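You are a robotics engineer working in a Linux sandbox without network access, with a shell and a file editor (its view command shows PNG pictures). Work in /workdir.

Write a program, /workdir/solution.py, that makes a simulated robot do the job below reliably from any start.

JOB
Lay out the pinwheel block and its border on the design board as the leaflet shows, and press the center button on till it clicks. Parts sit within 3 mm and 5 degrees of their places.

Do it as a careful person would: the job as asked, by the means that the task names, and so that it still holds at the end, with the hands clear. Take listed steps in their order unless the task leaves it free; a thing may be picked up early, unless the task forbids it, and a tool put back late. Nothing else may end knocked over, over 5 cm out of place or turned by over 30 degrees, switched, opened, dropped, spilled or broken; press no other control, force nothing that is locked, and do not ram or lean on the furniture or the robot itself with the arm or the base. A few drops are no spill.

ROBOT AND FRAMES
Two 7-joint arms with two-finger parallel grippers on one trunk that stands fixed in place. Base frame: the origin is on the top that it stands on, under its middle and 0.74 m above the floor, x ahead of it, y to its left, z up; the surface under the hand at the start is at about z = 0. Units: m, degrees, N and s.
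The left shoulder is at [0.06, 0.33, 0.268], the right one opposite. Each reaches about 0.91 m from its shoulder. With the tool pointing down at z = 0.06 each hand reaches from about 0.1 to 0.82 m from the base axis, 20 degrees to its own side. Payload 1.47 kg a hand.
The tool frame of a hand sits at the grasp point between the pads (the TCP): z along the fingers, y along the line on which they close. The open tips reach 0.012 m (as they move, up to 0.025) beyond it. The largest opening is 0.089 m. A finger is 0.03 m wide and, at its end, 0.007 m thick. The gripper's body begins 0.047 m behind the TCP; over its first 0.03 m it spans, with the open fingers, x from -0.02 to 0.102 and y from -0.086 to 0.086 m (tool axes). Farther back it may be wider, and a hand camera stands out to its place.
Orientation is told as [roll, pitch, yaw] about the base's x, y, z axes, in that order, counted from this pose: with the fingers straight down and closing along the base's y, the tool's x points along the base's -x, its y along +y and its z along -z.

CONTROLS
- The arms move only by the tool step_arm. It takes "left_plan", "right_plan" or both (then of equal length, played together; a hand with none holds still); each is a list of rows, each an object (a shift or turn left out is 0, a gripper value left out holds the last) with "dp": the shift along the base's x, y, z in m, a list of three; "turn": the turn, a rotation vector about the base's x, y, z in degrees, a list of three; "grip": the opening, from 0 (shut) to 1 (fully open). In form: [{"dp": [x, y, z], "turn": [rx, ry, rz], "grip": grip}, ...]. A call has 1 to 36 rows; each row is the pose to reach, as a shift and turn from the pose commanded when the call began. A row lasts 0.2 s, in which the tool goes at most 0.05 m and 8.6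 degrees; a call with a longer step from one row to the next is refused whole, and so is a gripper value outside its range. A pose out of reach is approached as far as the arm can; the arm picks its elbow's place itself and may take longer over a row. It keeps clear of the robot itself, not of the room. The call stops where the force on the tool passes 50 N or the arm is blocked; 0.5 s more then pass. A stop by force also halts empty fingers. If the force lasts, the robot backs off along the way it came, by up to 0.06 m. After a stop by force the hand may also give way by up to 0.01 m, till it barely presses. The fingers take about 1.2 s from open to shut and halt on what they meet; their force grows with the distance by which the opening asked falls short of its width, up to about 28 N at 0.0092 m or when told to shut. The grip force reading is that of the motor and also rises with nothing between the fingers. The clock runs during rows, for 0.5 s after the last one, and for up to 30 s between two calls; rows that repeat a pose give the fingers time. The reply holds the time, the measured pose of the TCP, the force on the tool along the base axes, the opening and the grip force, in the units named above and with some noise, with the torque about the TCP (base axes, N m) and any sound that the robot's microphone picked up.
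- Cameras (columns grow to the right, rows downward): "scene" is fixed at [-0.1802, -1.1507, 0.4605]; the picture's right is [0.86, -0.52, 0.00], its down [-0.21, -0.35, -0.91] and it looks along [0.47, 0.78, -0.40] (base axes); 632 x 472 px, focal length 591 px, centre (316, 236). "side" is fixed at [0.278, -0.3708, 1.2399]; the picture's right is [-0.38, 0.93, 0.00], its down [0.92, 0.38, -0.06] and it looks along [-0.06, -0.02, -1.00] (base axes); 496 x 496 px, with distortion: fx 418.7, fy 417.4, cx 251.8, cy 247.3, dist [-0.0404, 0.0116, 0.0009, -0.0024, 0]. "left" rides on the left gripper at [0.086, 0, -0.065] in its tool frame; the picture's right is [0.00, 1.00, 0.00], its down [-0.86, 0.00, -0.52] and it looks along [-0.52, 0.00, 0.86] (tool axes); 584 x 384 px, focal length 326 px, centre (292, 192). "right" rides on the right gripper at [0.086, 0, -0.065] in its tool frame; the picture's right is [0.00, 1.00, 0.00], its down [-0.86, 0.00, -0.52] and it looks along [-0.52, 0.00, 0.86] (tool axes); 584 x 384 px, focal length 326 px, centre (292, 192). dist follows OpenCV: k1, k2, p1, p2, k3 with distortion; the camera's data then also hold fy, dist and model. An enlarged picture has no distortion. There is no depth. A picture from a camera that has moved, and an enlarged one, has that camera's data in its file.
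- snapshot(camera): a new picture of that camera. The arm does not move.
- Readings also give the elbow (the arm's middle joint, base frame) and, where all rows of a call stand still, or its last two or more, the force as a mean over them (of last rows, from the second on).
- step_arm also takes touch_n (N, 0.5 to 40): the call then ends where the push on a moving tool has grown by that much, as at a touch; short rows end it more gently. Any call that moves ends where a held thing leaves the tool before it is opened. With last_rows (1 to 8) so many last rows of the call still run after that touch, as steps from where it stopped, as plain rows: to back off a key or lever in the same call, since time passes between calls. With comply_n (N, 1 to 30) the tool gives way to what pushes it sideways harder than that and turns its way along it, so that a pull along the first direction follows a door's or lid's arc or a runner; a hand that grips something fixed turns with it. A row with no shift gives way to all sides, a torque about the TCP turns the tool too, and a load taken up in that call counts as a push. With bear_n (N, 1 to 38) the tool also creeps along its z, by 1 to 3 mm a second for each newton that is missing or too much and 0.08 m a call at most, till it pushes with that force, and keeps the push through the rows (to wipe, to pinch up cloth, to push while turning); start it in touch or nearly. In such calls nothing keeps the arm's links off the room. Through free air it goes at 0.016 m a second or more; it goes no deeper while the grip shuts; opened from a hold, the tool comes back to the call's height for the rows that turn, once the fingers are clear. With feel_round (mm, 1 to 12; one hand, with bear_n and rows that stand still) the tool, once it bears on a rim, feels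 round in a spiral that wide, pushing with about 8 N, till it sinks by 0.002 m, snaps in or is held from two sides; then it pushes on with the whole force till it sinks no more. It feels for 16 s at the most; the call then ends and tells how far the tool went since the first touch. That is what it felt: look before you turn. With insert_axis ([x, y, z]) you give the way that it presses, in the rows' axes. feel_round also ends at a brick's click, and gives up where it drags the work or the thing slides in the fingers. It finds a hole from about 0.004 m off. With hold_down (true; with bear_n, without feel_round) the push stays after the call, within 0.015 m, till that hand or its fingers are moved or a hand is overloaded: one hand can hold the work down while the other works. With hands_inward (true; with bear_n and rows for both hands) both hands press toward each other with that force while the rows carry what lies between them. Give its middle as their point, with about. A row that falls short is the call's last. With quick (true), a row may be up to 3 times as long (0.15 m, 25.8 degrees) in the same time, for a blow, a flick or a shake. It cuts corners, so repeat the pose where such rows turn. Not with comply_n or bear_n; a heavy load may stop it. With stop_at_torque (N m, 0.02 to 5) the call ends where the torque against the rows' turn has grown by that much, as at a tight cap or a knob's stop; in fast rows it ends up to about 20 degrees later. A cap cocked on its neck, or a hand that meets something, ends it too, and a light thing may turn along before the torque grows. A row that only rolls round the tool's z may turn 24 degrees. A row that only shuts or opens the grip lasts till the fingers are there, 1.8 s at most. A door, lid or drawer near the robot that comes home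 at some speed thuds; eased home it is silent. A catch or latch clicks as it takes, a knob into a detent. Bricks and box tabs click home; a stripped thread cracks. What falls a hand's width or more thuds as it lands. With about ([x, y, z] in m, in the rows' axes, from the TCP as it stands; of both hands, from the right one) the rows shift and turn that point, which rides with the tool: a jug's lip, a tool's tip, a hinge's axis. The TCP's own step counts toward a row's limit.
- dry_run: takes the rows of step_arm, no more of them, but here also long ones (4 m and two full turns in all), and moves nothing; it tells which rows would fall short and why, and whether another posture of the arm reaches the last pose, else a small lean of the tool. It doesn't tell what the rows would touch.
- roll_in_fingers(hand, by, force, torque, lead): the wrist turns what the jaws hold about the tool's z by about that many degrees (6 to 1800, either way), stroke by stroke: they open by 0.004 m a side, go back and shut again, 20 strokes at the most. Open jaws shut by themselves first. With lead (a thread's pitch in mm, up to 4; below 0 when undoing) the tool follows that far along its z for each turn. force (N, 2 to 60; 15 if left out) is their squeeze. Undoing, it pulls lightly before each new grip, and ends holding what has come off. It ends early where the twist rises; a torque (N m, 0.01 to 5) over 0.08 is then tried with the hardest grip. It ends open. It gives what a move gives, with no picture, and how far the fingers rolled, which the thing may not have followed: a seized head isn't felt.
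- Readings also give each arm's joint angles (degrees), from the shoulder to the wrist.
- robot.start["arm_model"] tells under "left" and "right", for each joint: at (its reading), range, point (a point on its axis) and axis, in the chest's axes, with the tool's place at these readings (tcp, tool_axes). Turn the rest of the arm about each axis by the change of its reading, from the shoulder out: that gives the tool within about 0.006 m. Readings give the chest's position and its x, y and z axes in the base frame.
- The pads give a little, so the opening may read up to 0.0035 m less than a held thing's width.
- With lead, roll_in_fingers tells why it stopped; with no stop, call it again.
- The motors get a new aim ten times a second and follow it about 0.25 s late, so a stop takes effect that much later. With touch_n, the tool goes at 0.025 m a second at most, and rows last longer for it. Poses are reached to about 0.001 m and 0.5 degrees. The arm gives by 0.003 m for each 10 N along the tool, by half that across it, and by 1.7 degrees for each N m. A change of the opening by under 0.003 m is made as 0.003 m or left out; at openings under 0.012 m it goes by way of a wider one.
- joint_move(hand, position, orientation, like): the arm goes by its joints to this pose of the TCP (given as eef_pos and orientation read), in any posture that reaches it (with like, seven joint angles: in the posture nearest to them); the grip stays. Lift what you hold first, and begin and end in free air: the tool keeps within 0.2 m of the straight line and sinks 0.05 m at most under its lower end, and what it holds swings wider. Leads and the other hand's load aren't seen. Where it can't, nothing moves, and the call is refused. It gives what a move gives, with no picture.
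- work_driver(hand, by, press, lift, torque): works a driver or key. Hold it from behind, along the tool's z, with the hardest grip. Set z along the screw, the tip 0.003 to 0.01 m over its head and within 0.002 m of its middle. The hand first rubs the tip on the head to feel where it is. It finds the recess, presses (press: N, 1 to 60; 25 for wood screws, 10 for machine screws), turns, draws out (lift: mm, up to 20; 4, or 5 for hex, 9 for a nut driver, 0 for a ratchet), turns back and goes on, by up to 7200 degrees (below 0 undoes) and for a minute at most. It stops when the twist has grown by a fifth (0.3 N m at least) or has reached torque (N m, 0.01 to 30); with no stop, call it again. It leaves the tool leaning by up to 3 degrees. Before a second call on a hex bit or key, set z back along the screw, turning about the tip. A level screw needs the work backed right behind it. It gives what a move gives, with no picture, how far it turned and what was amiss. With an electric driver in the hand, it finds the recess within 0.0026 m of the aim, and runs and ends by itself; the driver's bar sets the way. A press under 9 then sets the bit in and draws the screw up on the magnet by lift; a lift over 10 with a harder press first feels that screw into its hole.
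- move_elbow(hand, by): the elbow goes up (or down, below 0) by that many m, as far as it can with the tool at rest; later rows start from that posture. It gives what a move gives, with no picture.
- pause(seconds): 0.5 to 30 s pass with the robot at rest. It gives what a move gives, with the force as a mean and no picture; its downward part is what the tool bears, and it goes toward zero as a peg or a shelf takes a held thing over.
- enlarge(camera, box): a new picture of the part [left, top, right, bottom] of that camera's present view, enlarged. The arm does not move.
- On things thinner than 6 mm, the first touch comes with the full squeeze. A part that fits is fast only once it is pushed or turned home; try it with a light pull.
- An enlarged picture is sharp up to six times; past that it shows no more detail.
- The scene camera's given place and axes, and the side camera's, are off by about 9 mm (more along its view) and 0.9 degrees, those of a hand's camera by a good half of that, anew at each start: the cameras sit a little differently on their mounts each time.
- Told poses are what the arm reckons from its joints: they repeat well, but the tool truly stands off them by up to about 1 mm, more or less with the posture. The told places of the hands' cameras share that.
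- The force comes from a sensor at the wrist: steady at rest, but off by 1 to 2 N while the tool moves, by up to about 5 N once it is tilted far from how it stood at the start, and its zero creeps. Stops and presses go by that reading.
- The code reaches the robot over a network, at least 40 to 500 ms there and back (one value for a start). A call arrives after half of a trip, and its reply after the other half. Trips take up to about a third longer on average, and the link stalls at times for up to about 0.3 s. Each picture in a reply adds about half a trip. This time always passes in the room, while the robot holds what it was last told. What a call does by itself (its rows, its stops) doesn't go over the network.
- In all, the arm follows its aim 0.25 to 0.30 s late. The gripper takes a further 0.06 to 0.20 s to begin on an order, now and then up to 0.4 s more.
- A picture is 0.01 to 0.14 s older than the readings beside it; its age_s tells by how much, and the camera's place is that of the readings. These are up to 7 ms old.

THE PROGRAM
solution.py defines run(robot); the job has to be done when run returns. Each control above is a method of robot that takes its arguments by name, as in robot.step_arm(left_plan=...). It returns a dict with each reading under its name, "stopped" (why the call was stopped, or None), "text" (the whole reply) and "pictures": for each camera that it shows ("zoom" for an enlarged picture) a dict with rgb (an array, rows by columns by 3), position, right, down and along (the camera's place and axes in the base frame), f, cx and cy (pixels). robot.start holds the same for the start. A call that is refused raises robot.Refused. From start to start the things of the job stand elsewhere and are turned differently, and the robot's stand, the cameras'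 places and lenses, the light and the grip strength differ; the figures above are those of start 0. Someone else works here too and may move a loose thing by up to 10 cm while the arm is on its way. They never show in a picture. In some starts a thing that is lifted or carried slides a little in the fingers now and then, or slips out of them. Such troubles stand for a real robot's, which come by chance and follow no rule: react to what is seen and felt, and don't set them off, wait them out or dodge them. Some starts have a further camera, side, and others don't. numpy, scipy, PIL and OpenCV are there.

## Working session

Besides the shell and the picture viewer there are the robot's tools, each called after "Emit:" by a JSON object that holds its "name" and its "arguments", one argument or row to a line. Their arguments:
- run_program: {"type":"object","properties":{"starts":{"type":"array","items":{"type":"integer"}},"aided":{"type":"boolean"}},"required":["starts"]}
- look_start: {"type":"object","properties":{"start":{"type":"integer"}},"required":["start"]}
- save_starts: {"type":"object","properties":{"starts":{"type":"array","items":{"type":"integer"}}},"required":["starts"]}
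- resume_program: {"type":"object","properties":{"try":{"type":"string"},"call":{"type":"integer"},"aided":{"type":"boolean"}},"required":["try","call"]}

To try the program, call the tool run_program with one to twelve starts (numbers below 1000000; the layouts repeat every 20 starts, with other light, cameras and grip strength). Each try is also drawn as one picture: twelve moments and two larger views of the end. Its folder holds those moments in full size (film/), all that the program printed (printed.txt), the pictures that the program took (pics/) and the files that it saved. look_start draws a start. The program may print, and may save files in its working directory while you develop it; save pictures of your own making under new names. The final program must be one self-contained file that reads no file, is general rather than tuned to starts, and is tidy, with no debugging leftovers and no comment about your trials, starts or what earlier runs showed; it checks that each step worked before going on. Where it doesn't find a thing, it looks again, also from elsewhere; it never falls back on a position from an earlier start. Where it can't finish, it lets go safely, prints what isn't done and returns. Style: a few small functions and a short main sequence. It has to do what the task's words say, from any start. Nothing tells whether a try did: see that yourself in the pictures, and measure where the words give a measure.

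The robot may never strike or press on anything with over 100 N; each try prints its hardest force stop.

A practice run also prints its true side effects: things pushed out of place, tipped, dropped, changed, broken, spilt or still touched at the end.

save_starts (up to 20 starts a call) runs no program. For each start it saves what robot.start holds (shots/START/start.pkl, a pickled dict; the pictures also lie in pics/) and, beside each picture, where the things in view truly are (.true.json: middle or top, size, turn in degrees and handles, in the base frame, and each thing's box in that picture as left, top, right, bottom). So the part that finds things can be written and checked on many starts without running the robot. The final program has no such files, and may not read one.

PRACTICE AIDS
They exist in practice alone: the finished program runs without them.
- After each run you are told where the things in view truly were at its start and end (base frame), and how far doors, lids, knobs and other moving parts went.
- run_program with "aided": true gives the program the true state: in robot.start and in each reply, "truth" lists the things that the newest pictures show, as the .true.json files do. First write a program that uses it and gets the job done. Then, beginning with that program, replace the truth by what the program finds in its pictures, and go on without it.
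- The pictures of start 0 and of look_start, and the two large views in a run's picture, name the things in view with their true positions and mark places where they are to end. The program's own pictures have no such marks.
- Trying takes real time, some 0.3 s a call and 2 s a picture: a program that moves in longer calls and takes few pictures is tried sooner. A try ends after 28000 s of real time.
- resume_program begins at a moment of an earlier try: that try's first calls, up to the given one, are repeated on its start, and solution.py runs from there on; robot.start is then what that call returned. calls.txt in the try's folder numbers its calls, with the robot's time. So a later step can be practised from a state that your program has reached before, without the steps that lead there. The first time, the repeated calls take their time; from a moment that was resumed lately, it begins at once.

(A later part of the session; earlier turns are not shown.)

Emit:
{"name": "run_program", "arguments": {
  "starts": [32,33,34,37,38,39,46]
}}

```text
start 32: the program ran to its end; ended at 840 s after 538 calls; force stops 0; side effects: none; picture: runs/027_start32/film.png
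truly, at the start (base frame, m): design board middle [0.332, 0.034, 0.014], turned -92.0 degrees; red triangle patch middle [0.271, 0.236, 0.012], turned -101.0 degrees; red triangle patch middle [0.329, 0.245, 0.012], turned 98.0 degrees; red triangle patch middle [0.441, 0.246, 0.012], turned 56.0 degrees; red triangle patch middle [0.178, 0.503, 0.012], turned 158.0 degrees; black triangle patch middle [0.322, -0.215, 0.012], turned -89.0 degrees; black triangle patch middle [0.203, -0.213, 0.012], turned -20.0 degrees; black triangle patch middle [0.46, -0.204, 0.012], turned -107.0 degrees; black triangle patch middle [0.46, -0.235, 0.012], turned 83.0 degrees; orange border strip middle [0.287, 0.4, 0.012], turned -93.0 degrees; orange border strip middle [0.553, 0.464, 0.012], turned 174.0 degrees; orange border strip middle [0.294, -0.328, 0.012], turned -95.0 degrees; orange border strip middle [0.31, -0.41, 0.012], turned -89.0 degrees; black corner square middle [0.419, 0.393, 0.012], turned -70.0 degrees; black corner square middle [0.393, 0.558, 0.012], turned -178.0 degrees; black corner square middle [0.568, -0.338, 0.012], turned -61.0 degrees
truly, at the end (base frame, m): design board middle [0.332, 0.034, 0.014], turned -92.0 degrees; red triangle patch middle [0.369, -0.008, 0.021], turned -92.0 degrees; red triangle patch middle [0.296, 0.075, 0.021], turned 88.0 degrees; red triangle patch middle [0.374, 0.071, 0.021], turned -2.0 degrees; red triangle patch middle [0.29, -0.003, 0.021], turned 178.0 degrees; black triangle patch middle [0.371, 0.073, 0.021], turned -2.0 degrees; black triangle patch middle [0.294, 0.073, 0.021], turned 88.0 degrees; black triangle patch middle [0.372, -0.005, 0.021], turned -92.0 degrees; black triangle patch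 middle [0.294, -0.005, 0.021], turned 178.0 degrees; orange border strip middle [0.336, 0.135, 0.021], turned -92.0 degrees; orange border strip middle [0.434, 0.03, 0.021], turned 178.0 degrees; orange border strip middle [0.231, 0.037, 0.021], turned 178.0 degrees; orange border strip middle [0.329, -0.068, 0.021], turned -92.0 degrees; black corner square middle [0.437, 0.132, 0.021], turned -92.0 degrees; black corner square middle [0.234, 0.138, 0.021], turned 178.0 degrees; black corner square middle [0.431, -0.071, 0.021], turned -92.0 degrees
Trouble: the fingers missed the red triangle
Trouble: the black triangle is no longer where it was
Done: all parts sit in their places and the button clicked.

start 33: the program ran to its end; ended at 701 s after 488 calls; force stops 0; side effects: none; picture: runs/027_start33/film.png
truly, at the start (base frame, m): design board middle [0.3, 0.02, 0.014], turned -87.0 degrees; red triangle patch middle [0.323, 0.233, 0.012], turned -93.0 degrees; red triangle patch middle [0.306, 0.263, 0.012], turned 90.0 degrees; red triangle patch middle [0.438, 0.232, 0.012], turned -87.0 degrees; red triangle patch middle [0.446, 0.263, 0.012], turned 90.0 degrees; black triangle patch middle [0.302, -0.197, 0.012], turned -88.0 degrees; black triangle patch middle [0.135, -0.203, 0.012], turned 179.0 degrees; black triangle patch middle [0.627, -0.308, 0.012], turned 154.0 degrees; black triangle patch middle [0.404, -0.23, 0.012], turned 94.0 degrees; orange border strip middle [0.323, 0.34, 0.012], turned -88.0 degrees; orange border strip middle [0.215, 0.458, 0.012], turned -52.0 degrees; orange border strip middle [0.214, -0.311, 0.012], turned -105.0 degrees; orange border strip middle [0.247, -0.416, 0.012],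 turned -88.0 degrees; black corner square middle [0.39, 0.532, 0.012], turned 145.0 degrees; black corner square middle [0.632, 0.396, 0.012], turned 92.0 degrees; black corner square middle [0.507, -0.26, 0.012], turned 165.0 degrees
truly, at the end (base frame, m): design board middle [0.3, 0.02, 0.014], turned -87.0 degrees; red triangle patch middle [0.34, -0.018, 0.021], turned -87.0 degrees; red triangle patch middle [0.339, 0.06, 0.021], turned 3.0 degrees; red triangle patch middle [0.262, -0.019, 0.021], turned -177.0 degrees; red triangle patch middle [0.261, 0.059, 0.021], turned 93.0 degrees; black triangle patch middle [0.343, -0.016, 0.021], turned -87.0 degrees; black triangle patch middle [0.336, 0.063, 0.021], turned 3.0 degrees; black triangle patch middle [0.264, -0.022, 0.021], turned -177.0 degrees; black triangle patch middle [0.258, 0.056, 0.021], turned 93.0 degrees; orange border strip middle [0.305, -0.081, 0.021], turned -87.0 degrees; orange border strip middle [0.295, 0.122, 0.021], turned -88.0 degrees; orange border strip middle [0.401, 0.026, 0.021], turned 3.0 degrees; orange border strip middle [0.199, 0.015, 0.021], turned 3.0 degrees; black corner square middle [0.194, 0.117, 0.021], turned -177.0 degrees; black corner square middle [0.397, 0.127, 0.021], turned 3.0 degrees; black corner square middle [0.406, -0.075, 0.021], turned -177.0 degrees
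Trouble: the orange strip slid in the fingers
Done: all parts sit in their places and the button clicked.

start 34: the program ran to its end; ended at 899 s after 613 calls; force stops 0; side effects: none; picture: runs/027_start34/film.png
truly, at the start (base frame, m): design board middle [0.343, 0.012, 0.014], turned -85.0 degrees; red triangle patch middle [0.27, 0.229, 0.012], turned -97.0 degrees; red triangle patch middle [0.249, 0.269, 0.012], turned 107.0 degrees; red triangle patch middle [0.422, 0.225, 0.012], turned -81.0 degrees; red triangle patch middle [0.415, 0.27, 0.012], turned 96.0 degrees; black triangle patch middle [0.359, -0.233, 0.012], turned -88.0 degrees; black triangle patch middle [0.224, -0.224, 0.012], turned 125.0 degrees; black triangle patch middle [0.469, -0.212, 0.012], turned -102.0 degrees; black triangle patch middle [0.649, -0.245, 0.012], turned -61.0 degrees; orange border strip middle [0.281, 0.361, 0.012], turned -94.0 degrees; orange border strip middle [0.223, 0.51, 0.012], turned 0.0 degrees; orange border strip middle [0.281, -0.321, 0.012], turned -90.0 degrees; orange border strip middle [0.247, -0.411, 0.012], turned -85.0 degrees; black corner square middle [0.519, 0.489, 0.012], turned 165.0 degrees; black corner square middle [0.432, 0.406, 0.012], turned -58.0 degrees; black corner square middle [0.411, -0.4, 0.012], turned -4.0 degrees
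truly, at the end (base frame, m): design board middle [0.343, 0.012, 0.014], turned -85.0 degrees; red triangle patch middle [0.306, -0.03, 0.021], turned -174.0 degrees; red triangle patch middle [0.38, 0.054, 0.021], turned 5.0 degrees; red triangle patch middle [0.385, -0.024, 0.021], turned -85.0 degrees; red triangle patch middle [0.302, 0.049, 0.021], turned 95.0 degrees; black triangle patch middle [0.377, 0.056, 0.021], turned 5.0 degrees; black triangle patch middle [0.299, 0.047, 0.021], turned 95.0 degrees; black triangle patch middle [0.31, -0.031, 0.021], turned -174.0 degrees; black triangle patch middle [0.387, -0.021, 0.021], turned -85.0 degrees; orange border strip middle [0.445, 0.022, 0.021], turned -175.0 degrees; orange border strip middle [0.334, 0.113, 0.021], turned -85.0 degrees; orange border strip middle [0.353, -0.089, 0.021], turned -84.0 degrees; orange border strip middle [0.242, 0.003, 0.021], turned 5.0 degrees; black corner square middle [0.435, 0.123, 0.021], turned -175.0 degrees; black corner square middle [0.233, 0.104, 0.021], turned -85.0 degrees; black corner square middle [0.252, -0.099, 0.021], turned 5.0 degrees
Trouble: the black triangle is not in the fingers as meant
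Trouble: the black triangle slid in the fingers
Trouble: the fingers missed the orange strip
Trouble: the part slipped out of the fingers
Done: all parts sit in their places and the button clicked.

start 37: the program ran to its end; ended at 715 s after 494 calls; force stops 0; side effects: none; picture: runs/027_start37/film.png
truly, at the start (base frame, m): design board middle [0.273, -0.044, 0.014], turned -84.0 degrees; red triangle patch middle [0.072, 0.212, 0.012], turned -5.0 degrees; red triangle patch middle [0.217, 0.17, 0.012], turned 90.0 degrees; red triangle patch middle [0.386, 0.183, 0.012], turned -87.0 degrees; red triangle patch middle [0.592, 0.393, 0.012], turned -138.0 degrees; black triangle patch middle [0.238, -0.271, 0.012], turned -93.0 degrees; black triangle patch middle [0.234, -0.282, 0.012], turned 80.0 degrees; black triangle patch middle [0.414, -0.273, 0.012], turned -99.0 degrees; black triangle patch middle [0.347, -0.277, 0.012], turned 73.0 degrees; orange border strip middle [0.248, 0.288, 0.012], turned -90.0 degrees; orange border strip middle [0.207, 0.424, 0.012], turned 64.0 degrees; orange border strip middle [0.27, -0.372, 0.012], turned -91.0 degrees; orange border strip middle [0.244, -0.46, 0.012], turned -85.0 degrees; black corner square middle [0.479, 0.363, 0.012], turned -73.0 degrees; black corner square middle [0.374, 0.365, 0.012], turned 35.0 degrees; black corner square middle [0.616, -0.305, 0.012], turned -158.0 degrees
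truly, at the end (base frame, m): design board middle [0.272, -0.044, 0.014], turned -84.0 degrees; red triangle patch middle [0.314, -0.08, 0.021], turned -84.0 degrees; red triangle patch middle [0.309, -0.002, 0.021], turned 6.0 degrees; red triangle patch middle [0.236, -0.086, 0.021], turned -174.0 degrees; red triangle patch middle [0.231, -0.007, 0.021], turned 96.0 degrees; black triangle patch middle [0.239, -0.088, 0.021], turned -174.0 degrees; black triangle patch middle [0.306, 0.001, 0.021], turned 6.0 degrees; black triangle patch middle [0.317, -0.076, 0.021], turned -84.0 degrees; black triangle patch middle [0.228, -0.01, 0.021], turned 96.0 degrees; orange border strip middle [0.261, 0.058, 0.021], turned -84.0 degrees; orange border strip middle [0.282, -0.144, 0.021], turned -84.0 degrees; orange border strip middle [0.373, -0.033, 0.021], turned 6.0 degrees; orange border strip middle [0.171, -0.054, 0.021], turned 6.0 degrees; black corner square middle [0.362, 0.068, 0.021], turned -84.0 degrees; black corner square middle [0.161, 0.047, 0.021], turned 6.0 degrees; black corner square middle [0.182, -0.155, 0.021], turned -174.0 degrees
Done: all parts sit in their places and the button clicked.

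start 38: the program ran to its end; ended at 956 s after 596 calls; force stops 0; side effects: none; picture: runs/027_start38/film.png
truly, at the start (base frame, m): design board middle [0.378, 0.004, 0.014], turned -92.0 degrees; red triangle patch middle [0.28, 0.262, 0.012], turned -100.0 degrees; red triangle patch middle [0.304, 0.241, 0.012], turned 72.0 degrees; red triangle patch middle [0.446, 0.218, 0.012], turned -87.0 degrees; red triangle patch middle [0.452, 0.296, 0.012], turned 69.0 degrees; black triangle patch middle [0.307, -0.209, 0.012], turned -93.0 degrees; black triangle patch middle [0.102, -0.096, 0.012], turned 89.0 degrees; black triangle patch middle [0.462, -0.226, 0.012], turned -78.0 degrees; black triangle patch middle [0.458, -0.268, 0.012], turned 91.0 degrees; orange border strip middle [0.281, 0.352, 0.012], turned -95.0 degrees; orange border strip middle [0.349, 0.435, 0.012], turned -96.0 degrees; orange border strip middle [0.323, -0.32, 0.012], turned -85.0 degrees; orange border strip middle [0.226, -0.408, 0.012], turned 82.0 degrees; black corner square middle [0.528, 0.394, 0.012], turned -71.0 degrees; black corner square middle [0.226, 0.527, 0.012], turned 72.0 degrees; black corner square middle [0.66, -0.212, 0.012], turned -174.0 degrees
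truly, at the end (base frame, m): design board middle [0.378, 0.004, 0.014], turned -92.0 degrees; red triangle patch middle [0.336, -0.033, 0.021], turned 178.0 degrees; red triangle patch middle [0.342, 0.045, 0.021], turned 88.0 degrees; red triangle patch middle [0.415, -0.038, 0.021], turned -92.0 degrees; red triangle patch middle [0.421, 0.04, 0.021], turned -2.0 degrees; black triangle patch middle [0.417, 0.043, 0.021], turned -2.0 degrees; black triangle patch middle [0.339, 0.043, 0.021], turned 88.0 degrees; black triangle patch middle [0.417, -0.036, 0.021], turned -92.0 degrees; black triangle patch middle [0.339, -0.035, 0.021], turned 178.0 degrees; orange border strip middle [0.48, 0.0, 0.021], turned 178.0 degrees; orange border strip middle [0.382, 0.105, 0.021], turned -92.0 degrees; orange border strip middle [0.374, -0.098, 0.021], turned -92.0 degrees; orange border strip middle [0.277, 0.007, 0.021], turned 178.0 degrees; black corner square middle [0.483, 0.101, 0.021], turned -92.0 degrees; black corner square middle [0.281, 0.108, 0.021], turned -2.0 degrees; black corner square middle [0.273, -0.094, 0.021], turned 178.0 degrees
Trouble: the part slipped out of the fingers
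Done: all parts sit in their places and the button clicked.

start 39: the program ran to its end; ended at 1147 s after 866 calls; force stops 0; side effects: none; picture: runs/027_start39/film.png
truly, at the start (base frame, m): design board middle [0.317, 0.071, 0.014], turned -83.0 degrees; red triangle patch middle [0.207, 0.289, 0.012], turned -112.0 degrees; red triangle patch middle [0.239, 0.332, 0.012], turned 88.0 degrees; red triangle patch middle [0.362, 0.322, 0.012], turned -90.0 degrees; red triangle patch middle [0.423, 0.325, 0.012], turned 103.0 degrees; black triangle patch middle [0.286, -0.14, 0.012], turned -87.0 degrees; black triangle patch middle [0.102, -0.159, 0.012], turned -16.0 degrees; black triangle patch middle [0.434, -0.154, 0.012], turned -81.0 degrees; black triangle patch middle [0.587, -0.279, 0.012], turned 40.0 degrees; orange border strip middle [0.171, 0.415, 0.012], turned -88.0 degrees; orange border strip middle [0.551, 0.495, 0.012], turned -26.0 degrees; orange border strip middle [0.296, -0.258, 0.012], turned -113.0 degrees; orange border strip middle [0.223, -0.364, 0.012], turned 93.0 degrees; black corner square middle [0.32, 0.494, 0.012], turned -177.0 degrees; black corner square middle [0.231, 0.534, 0.012], turned 166.0 degrees; black corner square middle [0.554, -0.168, 0.012], turned 125.0 degrees
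truly, at the end (base frame, m): design board middle [0.318, 0.072, 0.014], turned -83.0 degrees; red triangle patch middle [0.276, 0.106, 0.021], turned 97.0 degrees; red triangle patch middle [0.282, 0.029, 0.021], turned -173.0 degrees; red triangle patch middle [0.361, 0.036, 0.021], turned -83.0 degrees; red triangle patch middle [0.354, 0.114, 0.021], turned 7.0 degrees; black triangle patch middle [0.285, 0.027, 0.021], turned -173.0 degrees; black triangle patch middle [0.363, 0.04, 0.021], turned -83.0 degrees; black triangle patch middle [0.351, 0.116, 0.021], turned 7.0 degrees; black triangle patch middle [0.273, 0.104, 0.021], turned 97.0 degrees; orange border strip middle [0.306, 0.173, 0.021], turned -83.0 degrees; orange border strip middle [0.419, 0.083, 0.021], turned 7.0 degrees; orange border strip middle [0.217, 0.059, 0.021], turned -173.0 degrees; orange border strip middle [0.33, -0.029, 0.021], turned 97.0 degrees; black corner square middle [0.204, 0.16, 0.021], turned -173.0 degrees; black corner square middle [0.406, 0.184, 0.021], turned 96.0 degrees; black corner square middle [0.431, -0.017, 0.021], turned 97.0 degrees
Trouble: the red triangle slid in the fingers
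Trouble: the part slipped out of the fingers
Trouble: the red triangle slid in the fingers
Trouble: the arm fell short of its aim
Trouble: the arm fell short of its aim
Trouble: the arm fell short of its aim
Trouble: the arm fell short of its aim
Trouble: the arm fell short of its aim
Trouble: the arm fell short of its aim
Trouble: the arm fell short of its aim
Trouble: the arm fell short of its aim
Trouble: the arm fell short of its aim
Trouble: the arm fell short of its aim
Trouble: the arm fell short of its aim
Trouble: the arm fell short of its aim
Trouble: the arm fell short of its aim
Trouble: the arm fell short of its aim
Trouble: the part slipped out of the fingers
Trouble: the red triangle slid in the fingers
Trouble: the black triangle slid in the fingers
Trouble: the orange strip slid in the fingers
Done: all parts sit in their places and the button clicked.

start 46: the program ran to its end; ended at 797 s after 578 calls; force stops 0; side effects: none; picture: runs/027_start46/film.png
truly, at the start (base frame, m): design board middle [0.303, -0.342, 0.014], turned -94.0 degrees; red triangle patch middle [0.049, -0.206, 0.012], turned 44.0 degrees; red triangle patch middle [0.247, -0.109, 0.012], turned 127.0 degrees; red triangle patch middle [0.366, -0.08, 0.012], turned -89.0 degrees; red triangle patch middle [0.384, -0.037, 0.012], turned 82.0 degrees; black triangle patch middle [0.234, -0.553, 0.012], turned -75.0 degrees; black triangle patch middle [0.013, -0.467, 0.012], turned 160.0 degrees; black triangle patch middle [0.603, -0.693, 0.012], turned 173.0 degrees; black triangle patch middle [0.344, -0.571, 0.012], turned 67.0 degrees; orange border strip middle [0.227, 0.024, 0.012], turned -95.0 degrees; orange border strip middle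 [0.202, 0.151, 0.012], turned -76.0 degrees; orange border strip middle [0.131, -0.666, 0.012], turned 85.0 degrees; orange border strip middle [0.261, -0.74, 0.012], turned -89.0 degrees; black corner square middle [0.521, 0.026, 0.012], turned -145.0 degrees; black corner square middle [0.522, 0.186, 0.012], turned 112.0 degrees; black corner square middle [0.436, -0.687, 0.012], turned -104.0 degrees
truly, at the end (base frame, m): design board middle [0.303, -0.342, 0.014], turned -94.0 degrees; red triangle patch middle [0.26, -0.376, 0.021], turned 176.0 degrees; red triangle patch middle [0.269, -0.299, 0.021], turned 86.0 degrees; red triangle patch middle [0.339, -0.385, 0.021], turned -94.0 degrees; red triangle patch middle [0.346, -0.307, 0.021], turned -4.0 degrees; black triangle patch middle [0.344, -0.304, 0.021], turned -4.0 degrees; black triangle patch middle [0.262, -0.38, 0.021], turned 176.0 degrees; black triangle patch middle [0.34, -0.383, 0.021], turned -94.0 degrees; black triangle patch middle [0.266, -0.301, 0.021], turned 86.0 degrees; orange border strip middle [0.202, -0.334, 0.021], turned 176.0 degrees; orange border strip middle [0.31, -0.241, 0.021], turned -94.0 degrees; orange border strip middle [0.296, -0.443, 0.021], turned 86.0 degrees; orange border strip middle [0.405, -0.35, 0.021], turned -4.0 degrees; black corner square middle [0.411, -0.248, 0.021], turned 175.0 degrees; black corner square middle [0.194, -0.435, 0.021], turned 176.0 degrees; black corner square middle [0.396, -0.451, 0.021], turned -94.0 degrees
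Trouble: the fingers missed the red triangle
Trouble: the black triangle slid in the fingers
Trouble: the black triangle slid in the fingers
Done: all parts sit in their places and the button clicked.
```

```bash
cd /workdir && wc -l src/*.py && cat build.sh && cat src/a_geometry.py src/b_vision.py
```

```text
  206 src/a_geometry.py
  276 src/b_vision.py
  253 src/c_motion.py
  192 src/d_job.py
  306 src/e_work.py
   63 src/z_dev.py
 1296 total
#!/bin/bash
cd /workdir
if [ "$1" = final ]; then cat src/[a-e]_*.py | grep -v '#DEV' > solution.py; else cat src/[a-e]_*.py src/z_dev.py | sed "s/__DROPS__/${1:-0}/" > solution.py; fi
python3 -c "import solution"; rm -rf __pycache__; wc -l solution.py
"""Lays out the pinwheel block and its border on the design board and presses the button on.

Lengths are in metres, angles in radians and poses are 4 x 4 matrices in the base frame.
A hand's frame has its origin at the TCP, z up the fingers and the camera on its -x side.
"""
from collections import namedtuple

import cv2
import numpy as np
from numpy.linalg import inv, norm
from scipy.ndimage import gaussian_filter1d
from scipy.optimize import least_squares, linear_sum_assignment
from scipy.spatial.transform import Rotation

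DEG = np.pi / 180


class Trouble(Exception):
    """A step did not go as it should."""


# ---------------------------------------------------------------- poses

def frame(x=0.0, y=0.0, z=0.0, yaw=0.0, lean=0.0):
    """The pose at x, y, z, turned by yaw and then pitched by lean; takes arrays too."""
    x, y, z, yaw, lean = np.broadcast_arrays(x, y, z, yaw, lean)
    c, s, cl, sl, o = np.cos(yaw), np.sin(yaw), np.cos(lean), np.sin(lean), np.zeros(x.shape)
    cells = [c * cl, -s, c * sl, x, s * cl, c, s * sl, y, -sl, o, cl, z, o, o, o, o + 1]
    return np.stack(cells, -1).reshape(x.shape + (4, 4))


def grid(*axes):
    return [values.ravel() for values in np.meshgrid(*axes, indexing="ij")]


def carry(pose, points):
    """Points given in a pose's frame, in the base frame."""
    return points @ np.swapaxes(pose[..., :3, :3], -1, -2) + pose[..., None, :3, 3]


def nudged(pose, step):
    """The pose shifted by step[:3] and turned about its origin by the rotation vector step[3:]."""
    result = pose.copy()
    result[:3, 3] += step[:3]
    result[:3, :3] = Rotation.from_rotvec(step[3:]).as_matrix() @ pose[:3, :3]
    return result


def step_between(start, end):
    turn = Rotation.from_matrix(end[:3, :3] @ start[:3, :3].T).as_rotvec()
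    return np.r_[end[:3, 3] - start[:3, 3], turn]


def line(start, end, stride):
    """Poses along the straight way to the end, at most a stride and 8 degrees apart."""
    step = step_between(start, end)
    count = int(max(norm(step[:3]) / stride, norm(step[3:]) / (8 * DEG))) + 1
    return [nudged(start, step * share) for share in np.arange(1, count + 1) / count]


def raised(pose, height):
    return frame(z=height) @ pose


def apart(a, b):
    return norm(a[..., :2, 3] - b[..., :2, 3], axis=-1)


def alike(poses, pose):
    """From 0 to 1: how near these poses come to that one, whatever their height."""
    return np.exp(-(apart(poses, pose) / 0.04) ** 2 - 8 * (1 - poses[..., :3, 0] @ pose[:3, 0]))


def yaw_of(pose):
    return np.arctan2(-pose[..., 0, 1], pose[..., 1, 1])


def level(pose):
    return frame(*pose[:3, 3], yaw_of(pose))


def ramp(value, low, high):
    return np.clip((value - low) / (high - low), 0, 1)


# ---------------------------------------------------------------- the things of the job

INNER, OUTER, RIM = 0.0762, 0.127, 0.139         # the board's ribs and edge, from its centre
FLOOR, RIB_TOP, RIM_TOP, HUB_TOP, PIN_TOP = 0.009, 0.013, 0.015, 0.018, 0.027
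PART_TOP, KNOB_TOP, KNOB_RADIUS = 0.009, 0.0225, 0.007
BUTTON_TOP, BUTTON_RADIUS = 0.013, 0.014
CARD_WIDTH, CARD_LENGTH, CARD_SLOPE = 0.425, 0.305, 60 * DEG

# One of the four pockets of each kind, as the leaflet shows them from above.
CELLS = {"red triangle": [(0, 0), (INNER, 0), (INNER, INNER)],
         "black triangle": [(0, 0), (INNER, INNER), (0, INNER)],
         "orange strip": [(INNER, -INNER), (OUTER, -INNER), (OUTER, INNER), (INNER, INNER)],
         "black square": [(INNER, INNER), (OUTER, INNER), (OUTER, OUTER), (INNER, OUTER)]}

# What sets a thing off from its surroundings: weights of red, green and blue, and the most that counts.
DARKER, REDDER, YELLOWER, BROWNER = (-1, 0, 0, 0), (1, -1.3, 0, 9), (0.2, 1, -1.4, 9), (1.5, -1.8, 0, 0.3)

Shape = namedtuple("Shape", "colour contrast corners edges top symmetry places")
Part = namedtuple("Part", "kind pose fit")


def edge_points(corners, inset, top, bottom, rounding):
    """Rows of x, y, outward normal, top, bottom and rounding along a polygon's sides."""
    rows = []
    for a, b in zip(corners, np.roll(corners, -1, 0)):
        length = norm(b - a)
        count, ends = max(1, int(length / 0.004)), min(0.12, 0.009 / length)
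        normal = np.array([b[1] - a[1], a[0] - b[0]]) / length
        for share in ends + (1 - 2 * ends) * (np.arange(count) + 0.5) / count:
            rows.append([*(a + share * (b - a) - inset * normal), *normal, top, bottom, rounding])
    return np.array(rows)


def circle(radius, count):
    angles = (np.arange(count) + 0.5) * 2 * np.pi / count
    return radius * np.c_[np.cos(angles), np.sin(angles)]


def at_height(points, z):
    return np.c_[points, np.full(len(points), z)]


def patch_shape(kind, symmetry):
    """A patch with its knob at the origin, and its places in the board's frame."""
    colour, cell = kind.split()[0], np.array(CELLS[kind])
    corners = cell - cell.mean(0)
    places = frame(yaw=np.arange(4) * 90 * DEG) @ frame(*cell.mean(0), FLOOR)
    edges = edge_points(corners, 0.0006, PART_TOP, 0.0045, 0.001)
    return Shape(colour, DARKER if colour == "black" else REDDER, corners, edges, PART_TOP, symmetry, places)


def board_shape():
    corners = circle(RIM * 2 ** 0.5, 4)
    edges = [edge_points(corners, 0, RIM_TOP, 0, 0.0005)]
    for turn in frame(yaw=np.arange(4) * 90 * DEG):
        for cell in CELLS.values():
            pocket = np.array(cell[::-1]) @ turn[:2, :2].T
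            edges.append(edge_points(pocket, -0.0015, RIB_TOP, FLOOR, 0.0003))
    return Shape("any", BROWNER, corners, np.vstack(edges), RIM_TOP, 4, None)


def laid_shape(laid):
    """The edges of the red and orange parts among those laid, which are given in the board's frame."""
    outlines = [carry(part.pose, at_height(SHAPES[part.kind].corners, 0))[:, :2] for part in laid]
    edges = np.vstack([np.zeros((0, 7))] + [edge_points(outline, 0.0006, HUB_TOP, RIB_TOP, 0.001) for part, outline
                                            in zip(laid, outlines) if SHAPES[part.kind].contrast == REDDER])
    for edge in edges:
        beyond = edge[:2] + 0.003 * edge[2:4]
        if abs(beyond).max() > OUTER or any(cv2.pointPolygonTest(np.float32(o), beyond, False) > 0 for o in outlines):
            edge[5] = HUB_TOP - 0.002
    return Shape("any", REDDER, None, edges, HUB_TOP, 1, None)


def button_shape():
    corners = circle(BUTTON_RADIUS, 32)
    edges = edge_points(corners, 0, BUTTON_TOP, 0, 0.002)
    return Shape("orange", YELLOWER, corners, edges, BUTTON_TOP, 24, frame(z=[HUB_TOP + 0.001]))


BOARD = board_shape()
SHAPES = {"red triangle": patch_shape("red triangle", 1),           # in the leaflet's order
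          "black triangle": patch_shape("black triangle", 1),
          "orange strip": patch_shape("orange strip", 2),
          "black square": patch_shape("black square", 4),
          "button": button_shape()}


def twins(shape, pose):
    """The poses in which the shape looks the same."""
    return pose @ frame(yaw=np.linspace(0, 2 * np.pi, shape.symmetry, endpoint=False))


def nearest_twin(shape, pose, like):
    poses = twins(shape, pose)
    return poses[(poses[:, :3, 0] @ like[:3, 0]).argmax()]


def within(shape, pose, place, distance, angle):
    """Whether the shape lies that near to the place."""
    miss = step_between(place, nearest_twin(shape, pose, place))
    return norm(miss[:3]) < distance and (norm(miss[3:5]) if shape.symmetry > 4 else norm(miss[3:])) < angle


def solids(kind, pose):
    """The convex pieces of a part, each as its corner points."""
    shape = SHAPES[kind]
    prisms = [(shape.corners, 0, shape.top)]
    if kind != "button":
        prisms.append((circle(KNOB_RADIUS, 8), PART_TOP, KNOB_TOP))
    return [carry(pose, np.vstack([at_height(c, low), at_height(c, high)])) for c, low, high in prisms]


def on_card(across, up):
    """Points of the leaflet's face, in a frame at the middle of its foot."""
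    across, up = np.broadcast_arrays(across, up)
    return np.c_[up * np.cos(CARD_SLOPE), across - CARD_WIDTH / 2, up * np.sin(CARD_SLOPE)]


def off_board(board, spots):
    """How far these x, y lie outside the board's edge."""
    return abs((spots - board[:2, 3]) @ board[:2, :2]).max(-1) - RIM


# ---------------------------------------------------------------- pictures

FINGER = np.array([(x * side, y, z) for side in (-1, 1) for x, y, z in
                   [(0.013, 0, -0.025), (0.013, 0.007, -0.025), (0.016, 0.015, -0.008),
                    (0.018, -0.001, 0.035), (0.018, 0.021, 0.035)]])


class Camera:
    """What is learnt about a hand camera: how it sits on its mount and how it shows the table."""

    def __init__(self):
        self.mount = np.eye(4)
        self.greys = []

    def note_grey(self, rgb):
        pixels = cv2.blur(rgb, (5, 5))[:240:4, ::4].reshape(-1, 3) + 1.0
        red, blue = np.log(pixels[:, 0] / pixels[:, 1]), np.log(pixels[:, 1] / pixels[:, 2])
        self.greys.append(pixels[(abs(red) < 0.25) & (abs(blue) < 0.2) & (pixels[:, 1] > 60)])
        self.grey = np.median(np.vstack(self.greys + [[(128, 128, 128)]]), 0).astype(np.float32)


class View:
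    """One picture of a hand camera."""

    def __init__(self, picture, camera, hand, opening):
        self.picture, self.camera, self.hand = picture, camera, hand
        self.told = frame(*picture["position"])
        axes = np.column_stack([picture[axis] for axis in ("right", "down", "along")])
        self.told[:3, :3] = Rotation.from_matrix(axes).as_matrix()
        self.colours = {}
        self.fingers = [carry(hand, (FINGER + (0, opening / 2, 0)) * (1, side, 1)) for side in (-1, 1)]

    @property
    def pose(self):
        return self.told @ self.camera.mount

    @property
    def rgb(self):
        return self.picture["rgb"].astype(np.float32) / self.camera.grey

    def pixels(self, points):
        local = (points - self.pose[:3, 3]) @ self.pose[:3, :3]
        centre = np.array([self.picture["cx"], self.picture["cy"]]) - 0.5
        return centre + self.picture["f"] * local[..., :2] / np.maximum(local[..., 2:], 0.01)

    def ground(self, pixels, z):
        """Where the rays through these pixels meet the height z."""
        centre = np.array([self.picture["cx"], self.picture["cy"]]) - 0.5
        rays = at_height((pixels - centre) / self.picture["f"], 1) @ self.pose[:3, :3].T
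        return self.pose[:3, 3] + rays * (z - self.pose[2, 3]) / np.minimum(rays[:, 2:], -0.1)

    def reaches(self, points):
        """Whether these points on the table are near enough to make out a part there."""
        return norm(points[..., :2] - self.pose[:2, 3], axis=-1) < 1.6 * self.pose[2, 3]

    def sample(self, image, points):
        pixels = self.pixels(points).astype(np.float32)
        return np.concatenate([cv2.remap(image, pixels[i:i + 30000], None, cv2.INTER_LINEAR)
                               for i in range(0, len(pixels), 30000)])

    def free(self, covers=()):
        """1 where neither the fingers nor the covering solids are in the way, else 0."""
        mask = np.ones(self.picture["rgb"].shape[:2], np.float32)
        for solid in [*self.fingers, *covers]:
            cv2.fillConvexPoly(mask, cv2.convexHull(self.pixels(solid).round().astype(np.int32)), 0)
        return cv2.erode(mask, np.ones((7, 7)), borderValue=0)

    def colour(self, name):
        """How much each pixel looks like that colour, from -1 to 1."""
        maps = self.colours
        if not maps:
            r, g, b = cv2.split(cv2.GaussianBlur(self.rgb, (0, 0), 0.8) + 0.03)
            red, yellow = np.log(r / g), np.log(g / b)
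            maps["orange"] = ramp(red, 0.4, 0.65) * ramp(yellow, 0.6, 0.95)
            maps["red"] = ramp(red, 0.3, 0.5) * ramp(yellow, 0.5, 0.3)
            maps["black"] = ramp(r, 0.38, 0.26) * ramp(red, 0.5, 0.35)
            maps["wood"] = ramp(yellow, 0.12, 0.25) * ramp(red, 0.03, 0.12) * (1 - sum(maps.values())).clip(0)
            maps["any"] = sum(maps.values()).clip(0, 1)
        return 2 * maps[name] - 1


def match(views, colour, poses, inside, outside, covers=(), weight=0.5):
    """For each pose, from -1 to 1: how well the colour shows on its inside points and not outside."""
    points = carry(poses, np.vstack([inside, outside]))
    total = seen = 0
    for view in views:
        free = view.free(covers)
        values = view.sample(np.dstack([view.colour(colour) * free, free]), points)
        total, seen = total + values[..., 0], seen + values[..., 1]
    shown = total / np.maximum(seen, 1)
    return weight * shown[:, :len(inside)].mean(1) - (1 - weight) * shown[:, len(inside):].mean(1)


def beside_edges(edges, distance, z):
    return at_height(edges[:, :2] + distance * edges[:, 2:4], z)


def edge_gaps(view, shape, pose, reach, covers):
    """The shape's outline in sight: its points, their normals, the gaps from them to the
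    nearest edges in the picture, how clear those edges are and the size of a pixel there."""
    if len(shape.edges) == 0:
        return np.zeros((0, 9))
    eye = carry(inv(pose), view.pose[None, :3, 3])[0]
    spot, normal, (top, bottom, rounding) = shape.edges[:, :2], shape.edges[:, 2:4], shape.edges[:, 4:].T
    facing = ((eye[:2] - spot) * normal).sum(1) > 0
    rounding = np.where(facing, np.minimum(rounding, 0.001), rounding)
    core = np.c_[spot - rounding[:, None] * normal, np.where(facing, bottom + rounding, top - rounding)]
    along = at_height(normal[:, ::-1] * (-1, 1), 0)
    out = np.cross(along, eye - core)
    out /= norm(out, axis=1)[:, None]
    points = carry(pose, core + rounding[:, None] * out)
    seen = view.sample(view.free(covers), points[:, None])[:, 0] > 0.99
    if seen.sum() < 5:
        return np.zeros((0, 9))
    points, out, along = points[seen], out[seen] @ pose[:3, :3].T, along[seen] @ pose[:3, :3].T
    pixel = 1e-4 / norm(view.pixels(points + 1e-4 * out) - view.pixels(points), axis=1)
    span = max(2.5, reach / np.median(pixel))
    steps = np.arange(-np.ceil(span) - 2, np.ceil(span) + 2.1, 0.5)
    lines = points[:, None] + (pixel[:, None] * steps)[..., None] * out[:, None]
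    signal = np.minimum(view.rgb @ np.float32(shape.contrast[:3]), shape.contrast[3])
    profile = sum(view.sample(signal, lines + (k * pixel[:, None] * along)[:, None]) for k in (-1.5, 0, 1.5)) / 3
    drop = -2 * gaussian_filter1d(profile, 1.6, axis=1, order=1)
    best = (drop * np.exp(-0.7 * (steps / span) ** 2))[:, 3:-3].argmax(1) + 3
    before, peak, after = (drop[np.arange(len(best)), best + k] for k in (-1, 0, 1))
    fine = np.clip((before - after) / np.minimum(2 * (before - 2 * peak + after), -1e-9), -1, 1)
    return np.c_[points, out, (steps[best] + 0.5 * fine) * pixel, ramp(peak, 0.008, 0.025), pixel]


def refine(views, shape, pose, reach, height=1e-5, tilt=1e-5, covers=(), also=()):
    """Fits the shape's outline to the edges within reach, and with it further shapes, each with its covers;
    height and tilt tell how unsure the pose is in those. Returns the pose and the share of the outline in sight that lies on an edge."""
    slack, moved = np.array([0.02, 0.02, height, tilt, tilt, 0.3]), np.zeros(6)
    for reach in np.r_[np.geomspace(reach, 0.001, 4), 0.001]:
        rows = np.vstack([edge_gaps(view, outline, pose, reach, hidden) for view in views
                          for outline, hidden in [(shape, covers), *also]])
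        if len(rows) == 0:
            return pose, 0.0
        points, out, (gap, clear, pixel) = rows[:, :3], rows[:, 3:6], rows[:, 6:].T
        slopes = np.c_[out, np.cross(points - pose[:3, 3], out)]
        noise, step = 0.0003 + 0.5 * pixel, np.zeros(6)
        for _ in range(10):
            weight = clear / noise ** 2 / (1 + ((gap - slopes @ step) / np.maximum(reach / 4, noise / 2)) ** 2)
            step = np.linalg.solve((slopes.T * weight) @ slopes + np.diag(slack ** -2),
                                   slopes.T @ (weight * gap) - moved / slack ** 2)
        moved, pose = moved + step, nudged(pose, step)
    return pose, np.mean(clear * (abs(gap - slopes @ step) < noise))


def calibrate(views, board, least):
    """Fits the cameras' mounts to where the views show the board, which at least so many
    cameras have to see; returns the board's pose."""
    cameras, sights = list({view.camera: None for view in views}), []
    for view in views:
        if view.sample(view.free(), carry(board, at_height(circle(0.1, 16), 0))[:, None]).mean() > 0.4:
            rough = refine([view], BOARD, board, 0.012, 0.002, 0.005)[0]
            pose, fit = refine([view], BOARD, rough, 0.004, 0.01, 0.03)
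            if fit > 0.6:
                sights.append((view, inv(view.pose) @ pose))
    if len({view.camera for view, _ in sights}) < least:
        raise Trouble("the board is not in sight")

    def errors(values):
        for camera, step in zip(cameras, values[3:].reshape(-1, 6)):
            camera.mount = nudged(np.eye(4), step)
        board = frame(*values[:2], 0, values[2])
        misses = [step_between(board, view.pose @ seen) / (view.pose[2, 3] / 0.2) for view, seen in sights]
        return np.r_[(misses / np.array([1, 1, 0.3, 2, 2, 2]) * 1000).ravel(), values[3:] / 0.008]

    best = least_squares(errors, np.r_[board[:2, 3], yaw_of(board), np.zeros(6 * len(cameras))],
                         loss="soft_l1", x_scale=0.001).x
    errors(best)
    return frame(*best[:2], 0, best[2])


def find_board(views):
    """A rough pose of the board: the square of its size that stands out most from the table."""
    rim = edge_points(BOARD.corners, 0, 0, 0, 0)[::8]
    inside = np.vstack([beside_edges(rim, -d, RIM_TOP) for d in (0.015, 0.07)])
    outside = beside_edges(rim, 0.015, 0.005)
    poses = frame(*grid(np.arange(0.15, 0.65, 0.02), np.arange(-0.6, 0.6, 0.02), 0, np.arange(-40, 50, 10) * DEG))
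    rough = poses[match(views, "any", poses, inside, outside).argmax()]
    near = np.arange(-0.02, 0.021, 0.004)
    poses = rough @ frame(*grid(near, near, 0, np.arange(-10, 11, 2) * DEG))
    inside, outside = beside_edges(rim, -0.008, RIM_TOP), beside_edges(rim, 0.008, 0.005)
    return poses[match(views, "any", poses, inside, outside).argmax()]


def find_leaflet(views, board):
    """The pose of the leaflet's foot behind the board, by its drawings."""
    drawings = [(0.06, 0.065, 0.04), (0.165, 0.071, 0.025), (0.266, 0.058, 0.042), (0.37, 0.058, 0.02),
                (0.057, 0.193, 0.015), (0.368, 0.193, 0.02)]
    inside = np.vstack([on_card(*(np.array(grid(*[[-half, 0, half]] * 2)).T + middle).T)
                        for *middle, half in drawings])
    outside = np.vstack([on_card(*grid([0.004, 0.113, 0.212, 0.322, 0.42], np.linspace(0.02, 0.23, 7))),
                         on_card(np.linspace(0.02, 0.4, 12), 0.147)])
    best = frame(*board[:2, 3]) @ frame(RIM + 0.09)
    for reach in ((0.10, 0.35, 15 * DEG), (0.015, 0.015, 4 * DEG)):
        counts = (17, 57, 9) if reach[0] > 0.05 else (9, 9, 9)
        x, y, yaw = (np.linspace(-r, r, n) for r, n in zip(reach, counts))
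        poses = best @ frame(*grid(x, y, 0, yaw))
        scores = match(views, "any", poses, inside, outside)
        best = poses[scores.argmax()]
    if scores.max() < 0.3:
        raise Trouble("the leaflet is not in sight")
    return best


def middle_points(kind):
    """Points round a part's middle that show its colour, and points that do not."""
    if kind == "button":
        return at_height(circle(0.01, 12), BUTTON_TOP), at_height(circle(0.026, 12), BUTTON_TOP / 2)
    return at_height(circle(0.016, 16), PART_TOP), at_height(circle(0.004, 6), KNOB_TOP - 0.002)


def colour_fit(views, shape, poses, covers):
    inside, outside = (beside_edges(shape.edges, d, shape.top * 0.8) for d in (-0.004, 0.005))
    inside = np.vstack([inside] + [at_height(shape.corners * 0.78, shape.top)] * 3)
    return match(views, shape.colour, poses, inside, outside, covers, weight=0.75)


def offset_from(view, kind, place, covers):
    """How far the knob, or the button, shows from that place, and how clearly it shows."""
    shape, near, ring = SHAPES[kind], np.arange(-0.006, 0.0061, 0.0005), circle(1, 32)
    radius, low, high = (BUTTON_RADIUS, 0, BUTTON_TOP) if kind == "button" else (KNOB_RADIUS, PART_TOP, KNOB_TOP)
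    facing = ring @ carry(inv(place), view.pose[None, :3, 3])[0, :2] > 0
    inner, outer = (np.c_[ring * (radius + d), np.where(facing, low, high - 0.002)] for d in (-0.001, 0.001))
    poses = place @ frame(*grid(near, near))
    scores = match([view], shape.colour, poses, *((inner, outer) if kind == "button" else (outer, inner)), covers)
    best = poses[scores > scores.max() - 0.03].mean(0)
    face = match([view], shape.colour, place[None], beside_edges(shape.edges, -0.005, shape.top), inner, covers, 1)
    return apart(best, place), min(scores.max(), face[0])


def peaks(poses, scores, least):
    """The poses that score best in their neighbourhood, best first, with their scores."""
    while scores.max() > least:
        pose = poses[scores.argmax()]
        yield pose, scores.max()
        scores = np.where(apart(poses, pose) < 0.022, least, scores)


def find_parts(view, kind, board, covers):
    """The parts of that kind that the view shows lying flat on the table."""
    shape, near = SHAPES[kind], np.arange(-0.006, 0.0061, 0.002)
    middle = view.colour("orange" if kind == "button" else "wood") * view.free(covers)
    spots = view.ground(np.argwhere(middle[::2, ::2] > 0)[:, ::-1] * 2, BUTTON_TOP if kind == "button" else KNOB_TOP)
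    spots = np.unique((spots[:, :2] / 0.002).round(), axis=0) * 0.002
    spots = spots[view.reaches(spots) & (off_board(board, spots) > 0.01)]
    if len(spots) == 0:
        return
    poses = frame(*spots.T)
    for spot, _ in peaks(poses, match([view], shape.colour, poses, *middle_points(kind), covers), 0.45):
        trials = spot @ frame(*grid(near, near, 0, np.arange(0, 360 / shape.symmetry, 6) * DEG))
        fits = colour_fit([view], shape, trials, covers)
        if fits.max() > 0.6:
            pose, edge_fit = refine([view], shape, trials[fits.argmax()], 0.004, covers=covers)
            yield Part(kind, pose, (edge_fit + fits.max()) / 2)


def find_fallen(views, kind, spot, covers):
    """The parts of that kind near that x, y, however they lie on other things, from several views."""
    shape, near = SHAPES[kind], np.arange(-0.15, 0.151, 0.003)
    poses = frame(*spot) @ frame(*grid(near, near, np.arange(0, 0.04, 0.003)))
    scores = match(views, shape.colour, poses, *middle_points(kind), covers)
    side, tilt, yaw = grid(np.arange(0, 360, 30), [0, 8, 16, 24, 32], np.arange(0, 360 / shape.symmetry, 8))
    turns = frame(z=0.015, yaw=side * DEG, lean=tilt * DEG) @ frame(z=-0.015, yaw=(yaw - side) * DEG)
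    for middle, score in peaks(poses, scores, 0.55):
        fits = colour_fit(views, shape, middle @ turns, covers) - tilt / 1000
        if fits.max() < 0.55:
            continue
        tries = [refine(views, shape, middle @ turns[best], 0.005, 0.004, 0.15, covers) for best in (-fits).argsort()[:6]]
        pose, edge_fit = max(tries, key=lambda found: found[1])
        log('  fallen', middle[:3, 3] * 1e3, score, fits.max(), edge_fit, pose[:3, 3] * 1e3, np.arccos(pose[2, 2]) / DEG)  #DEV
        yield Part(kind, pose, (score + edge_fit + fits.max()) / 3)
```

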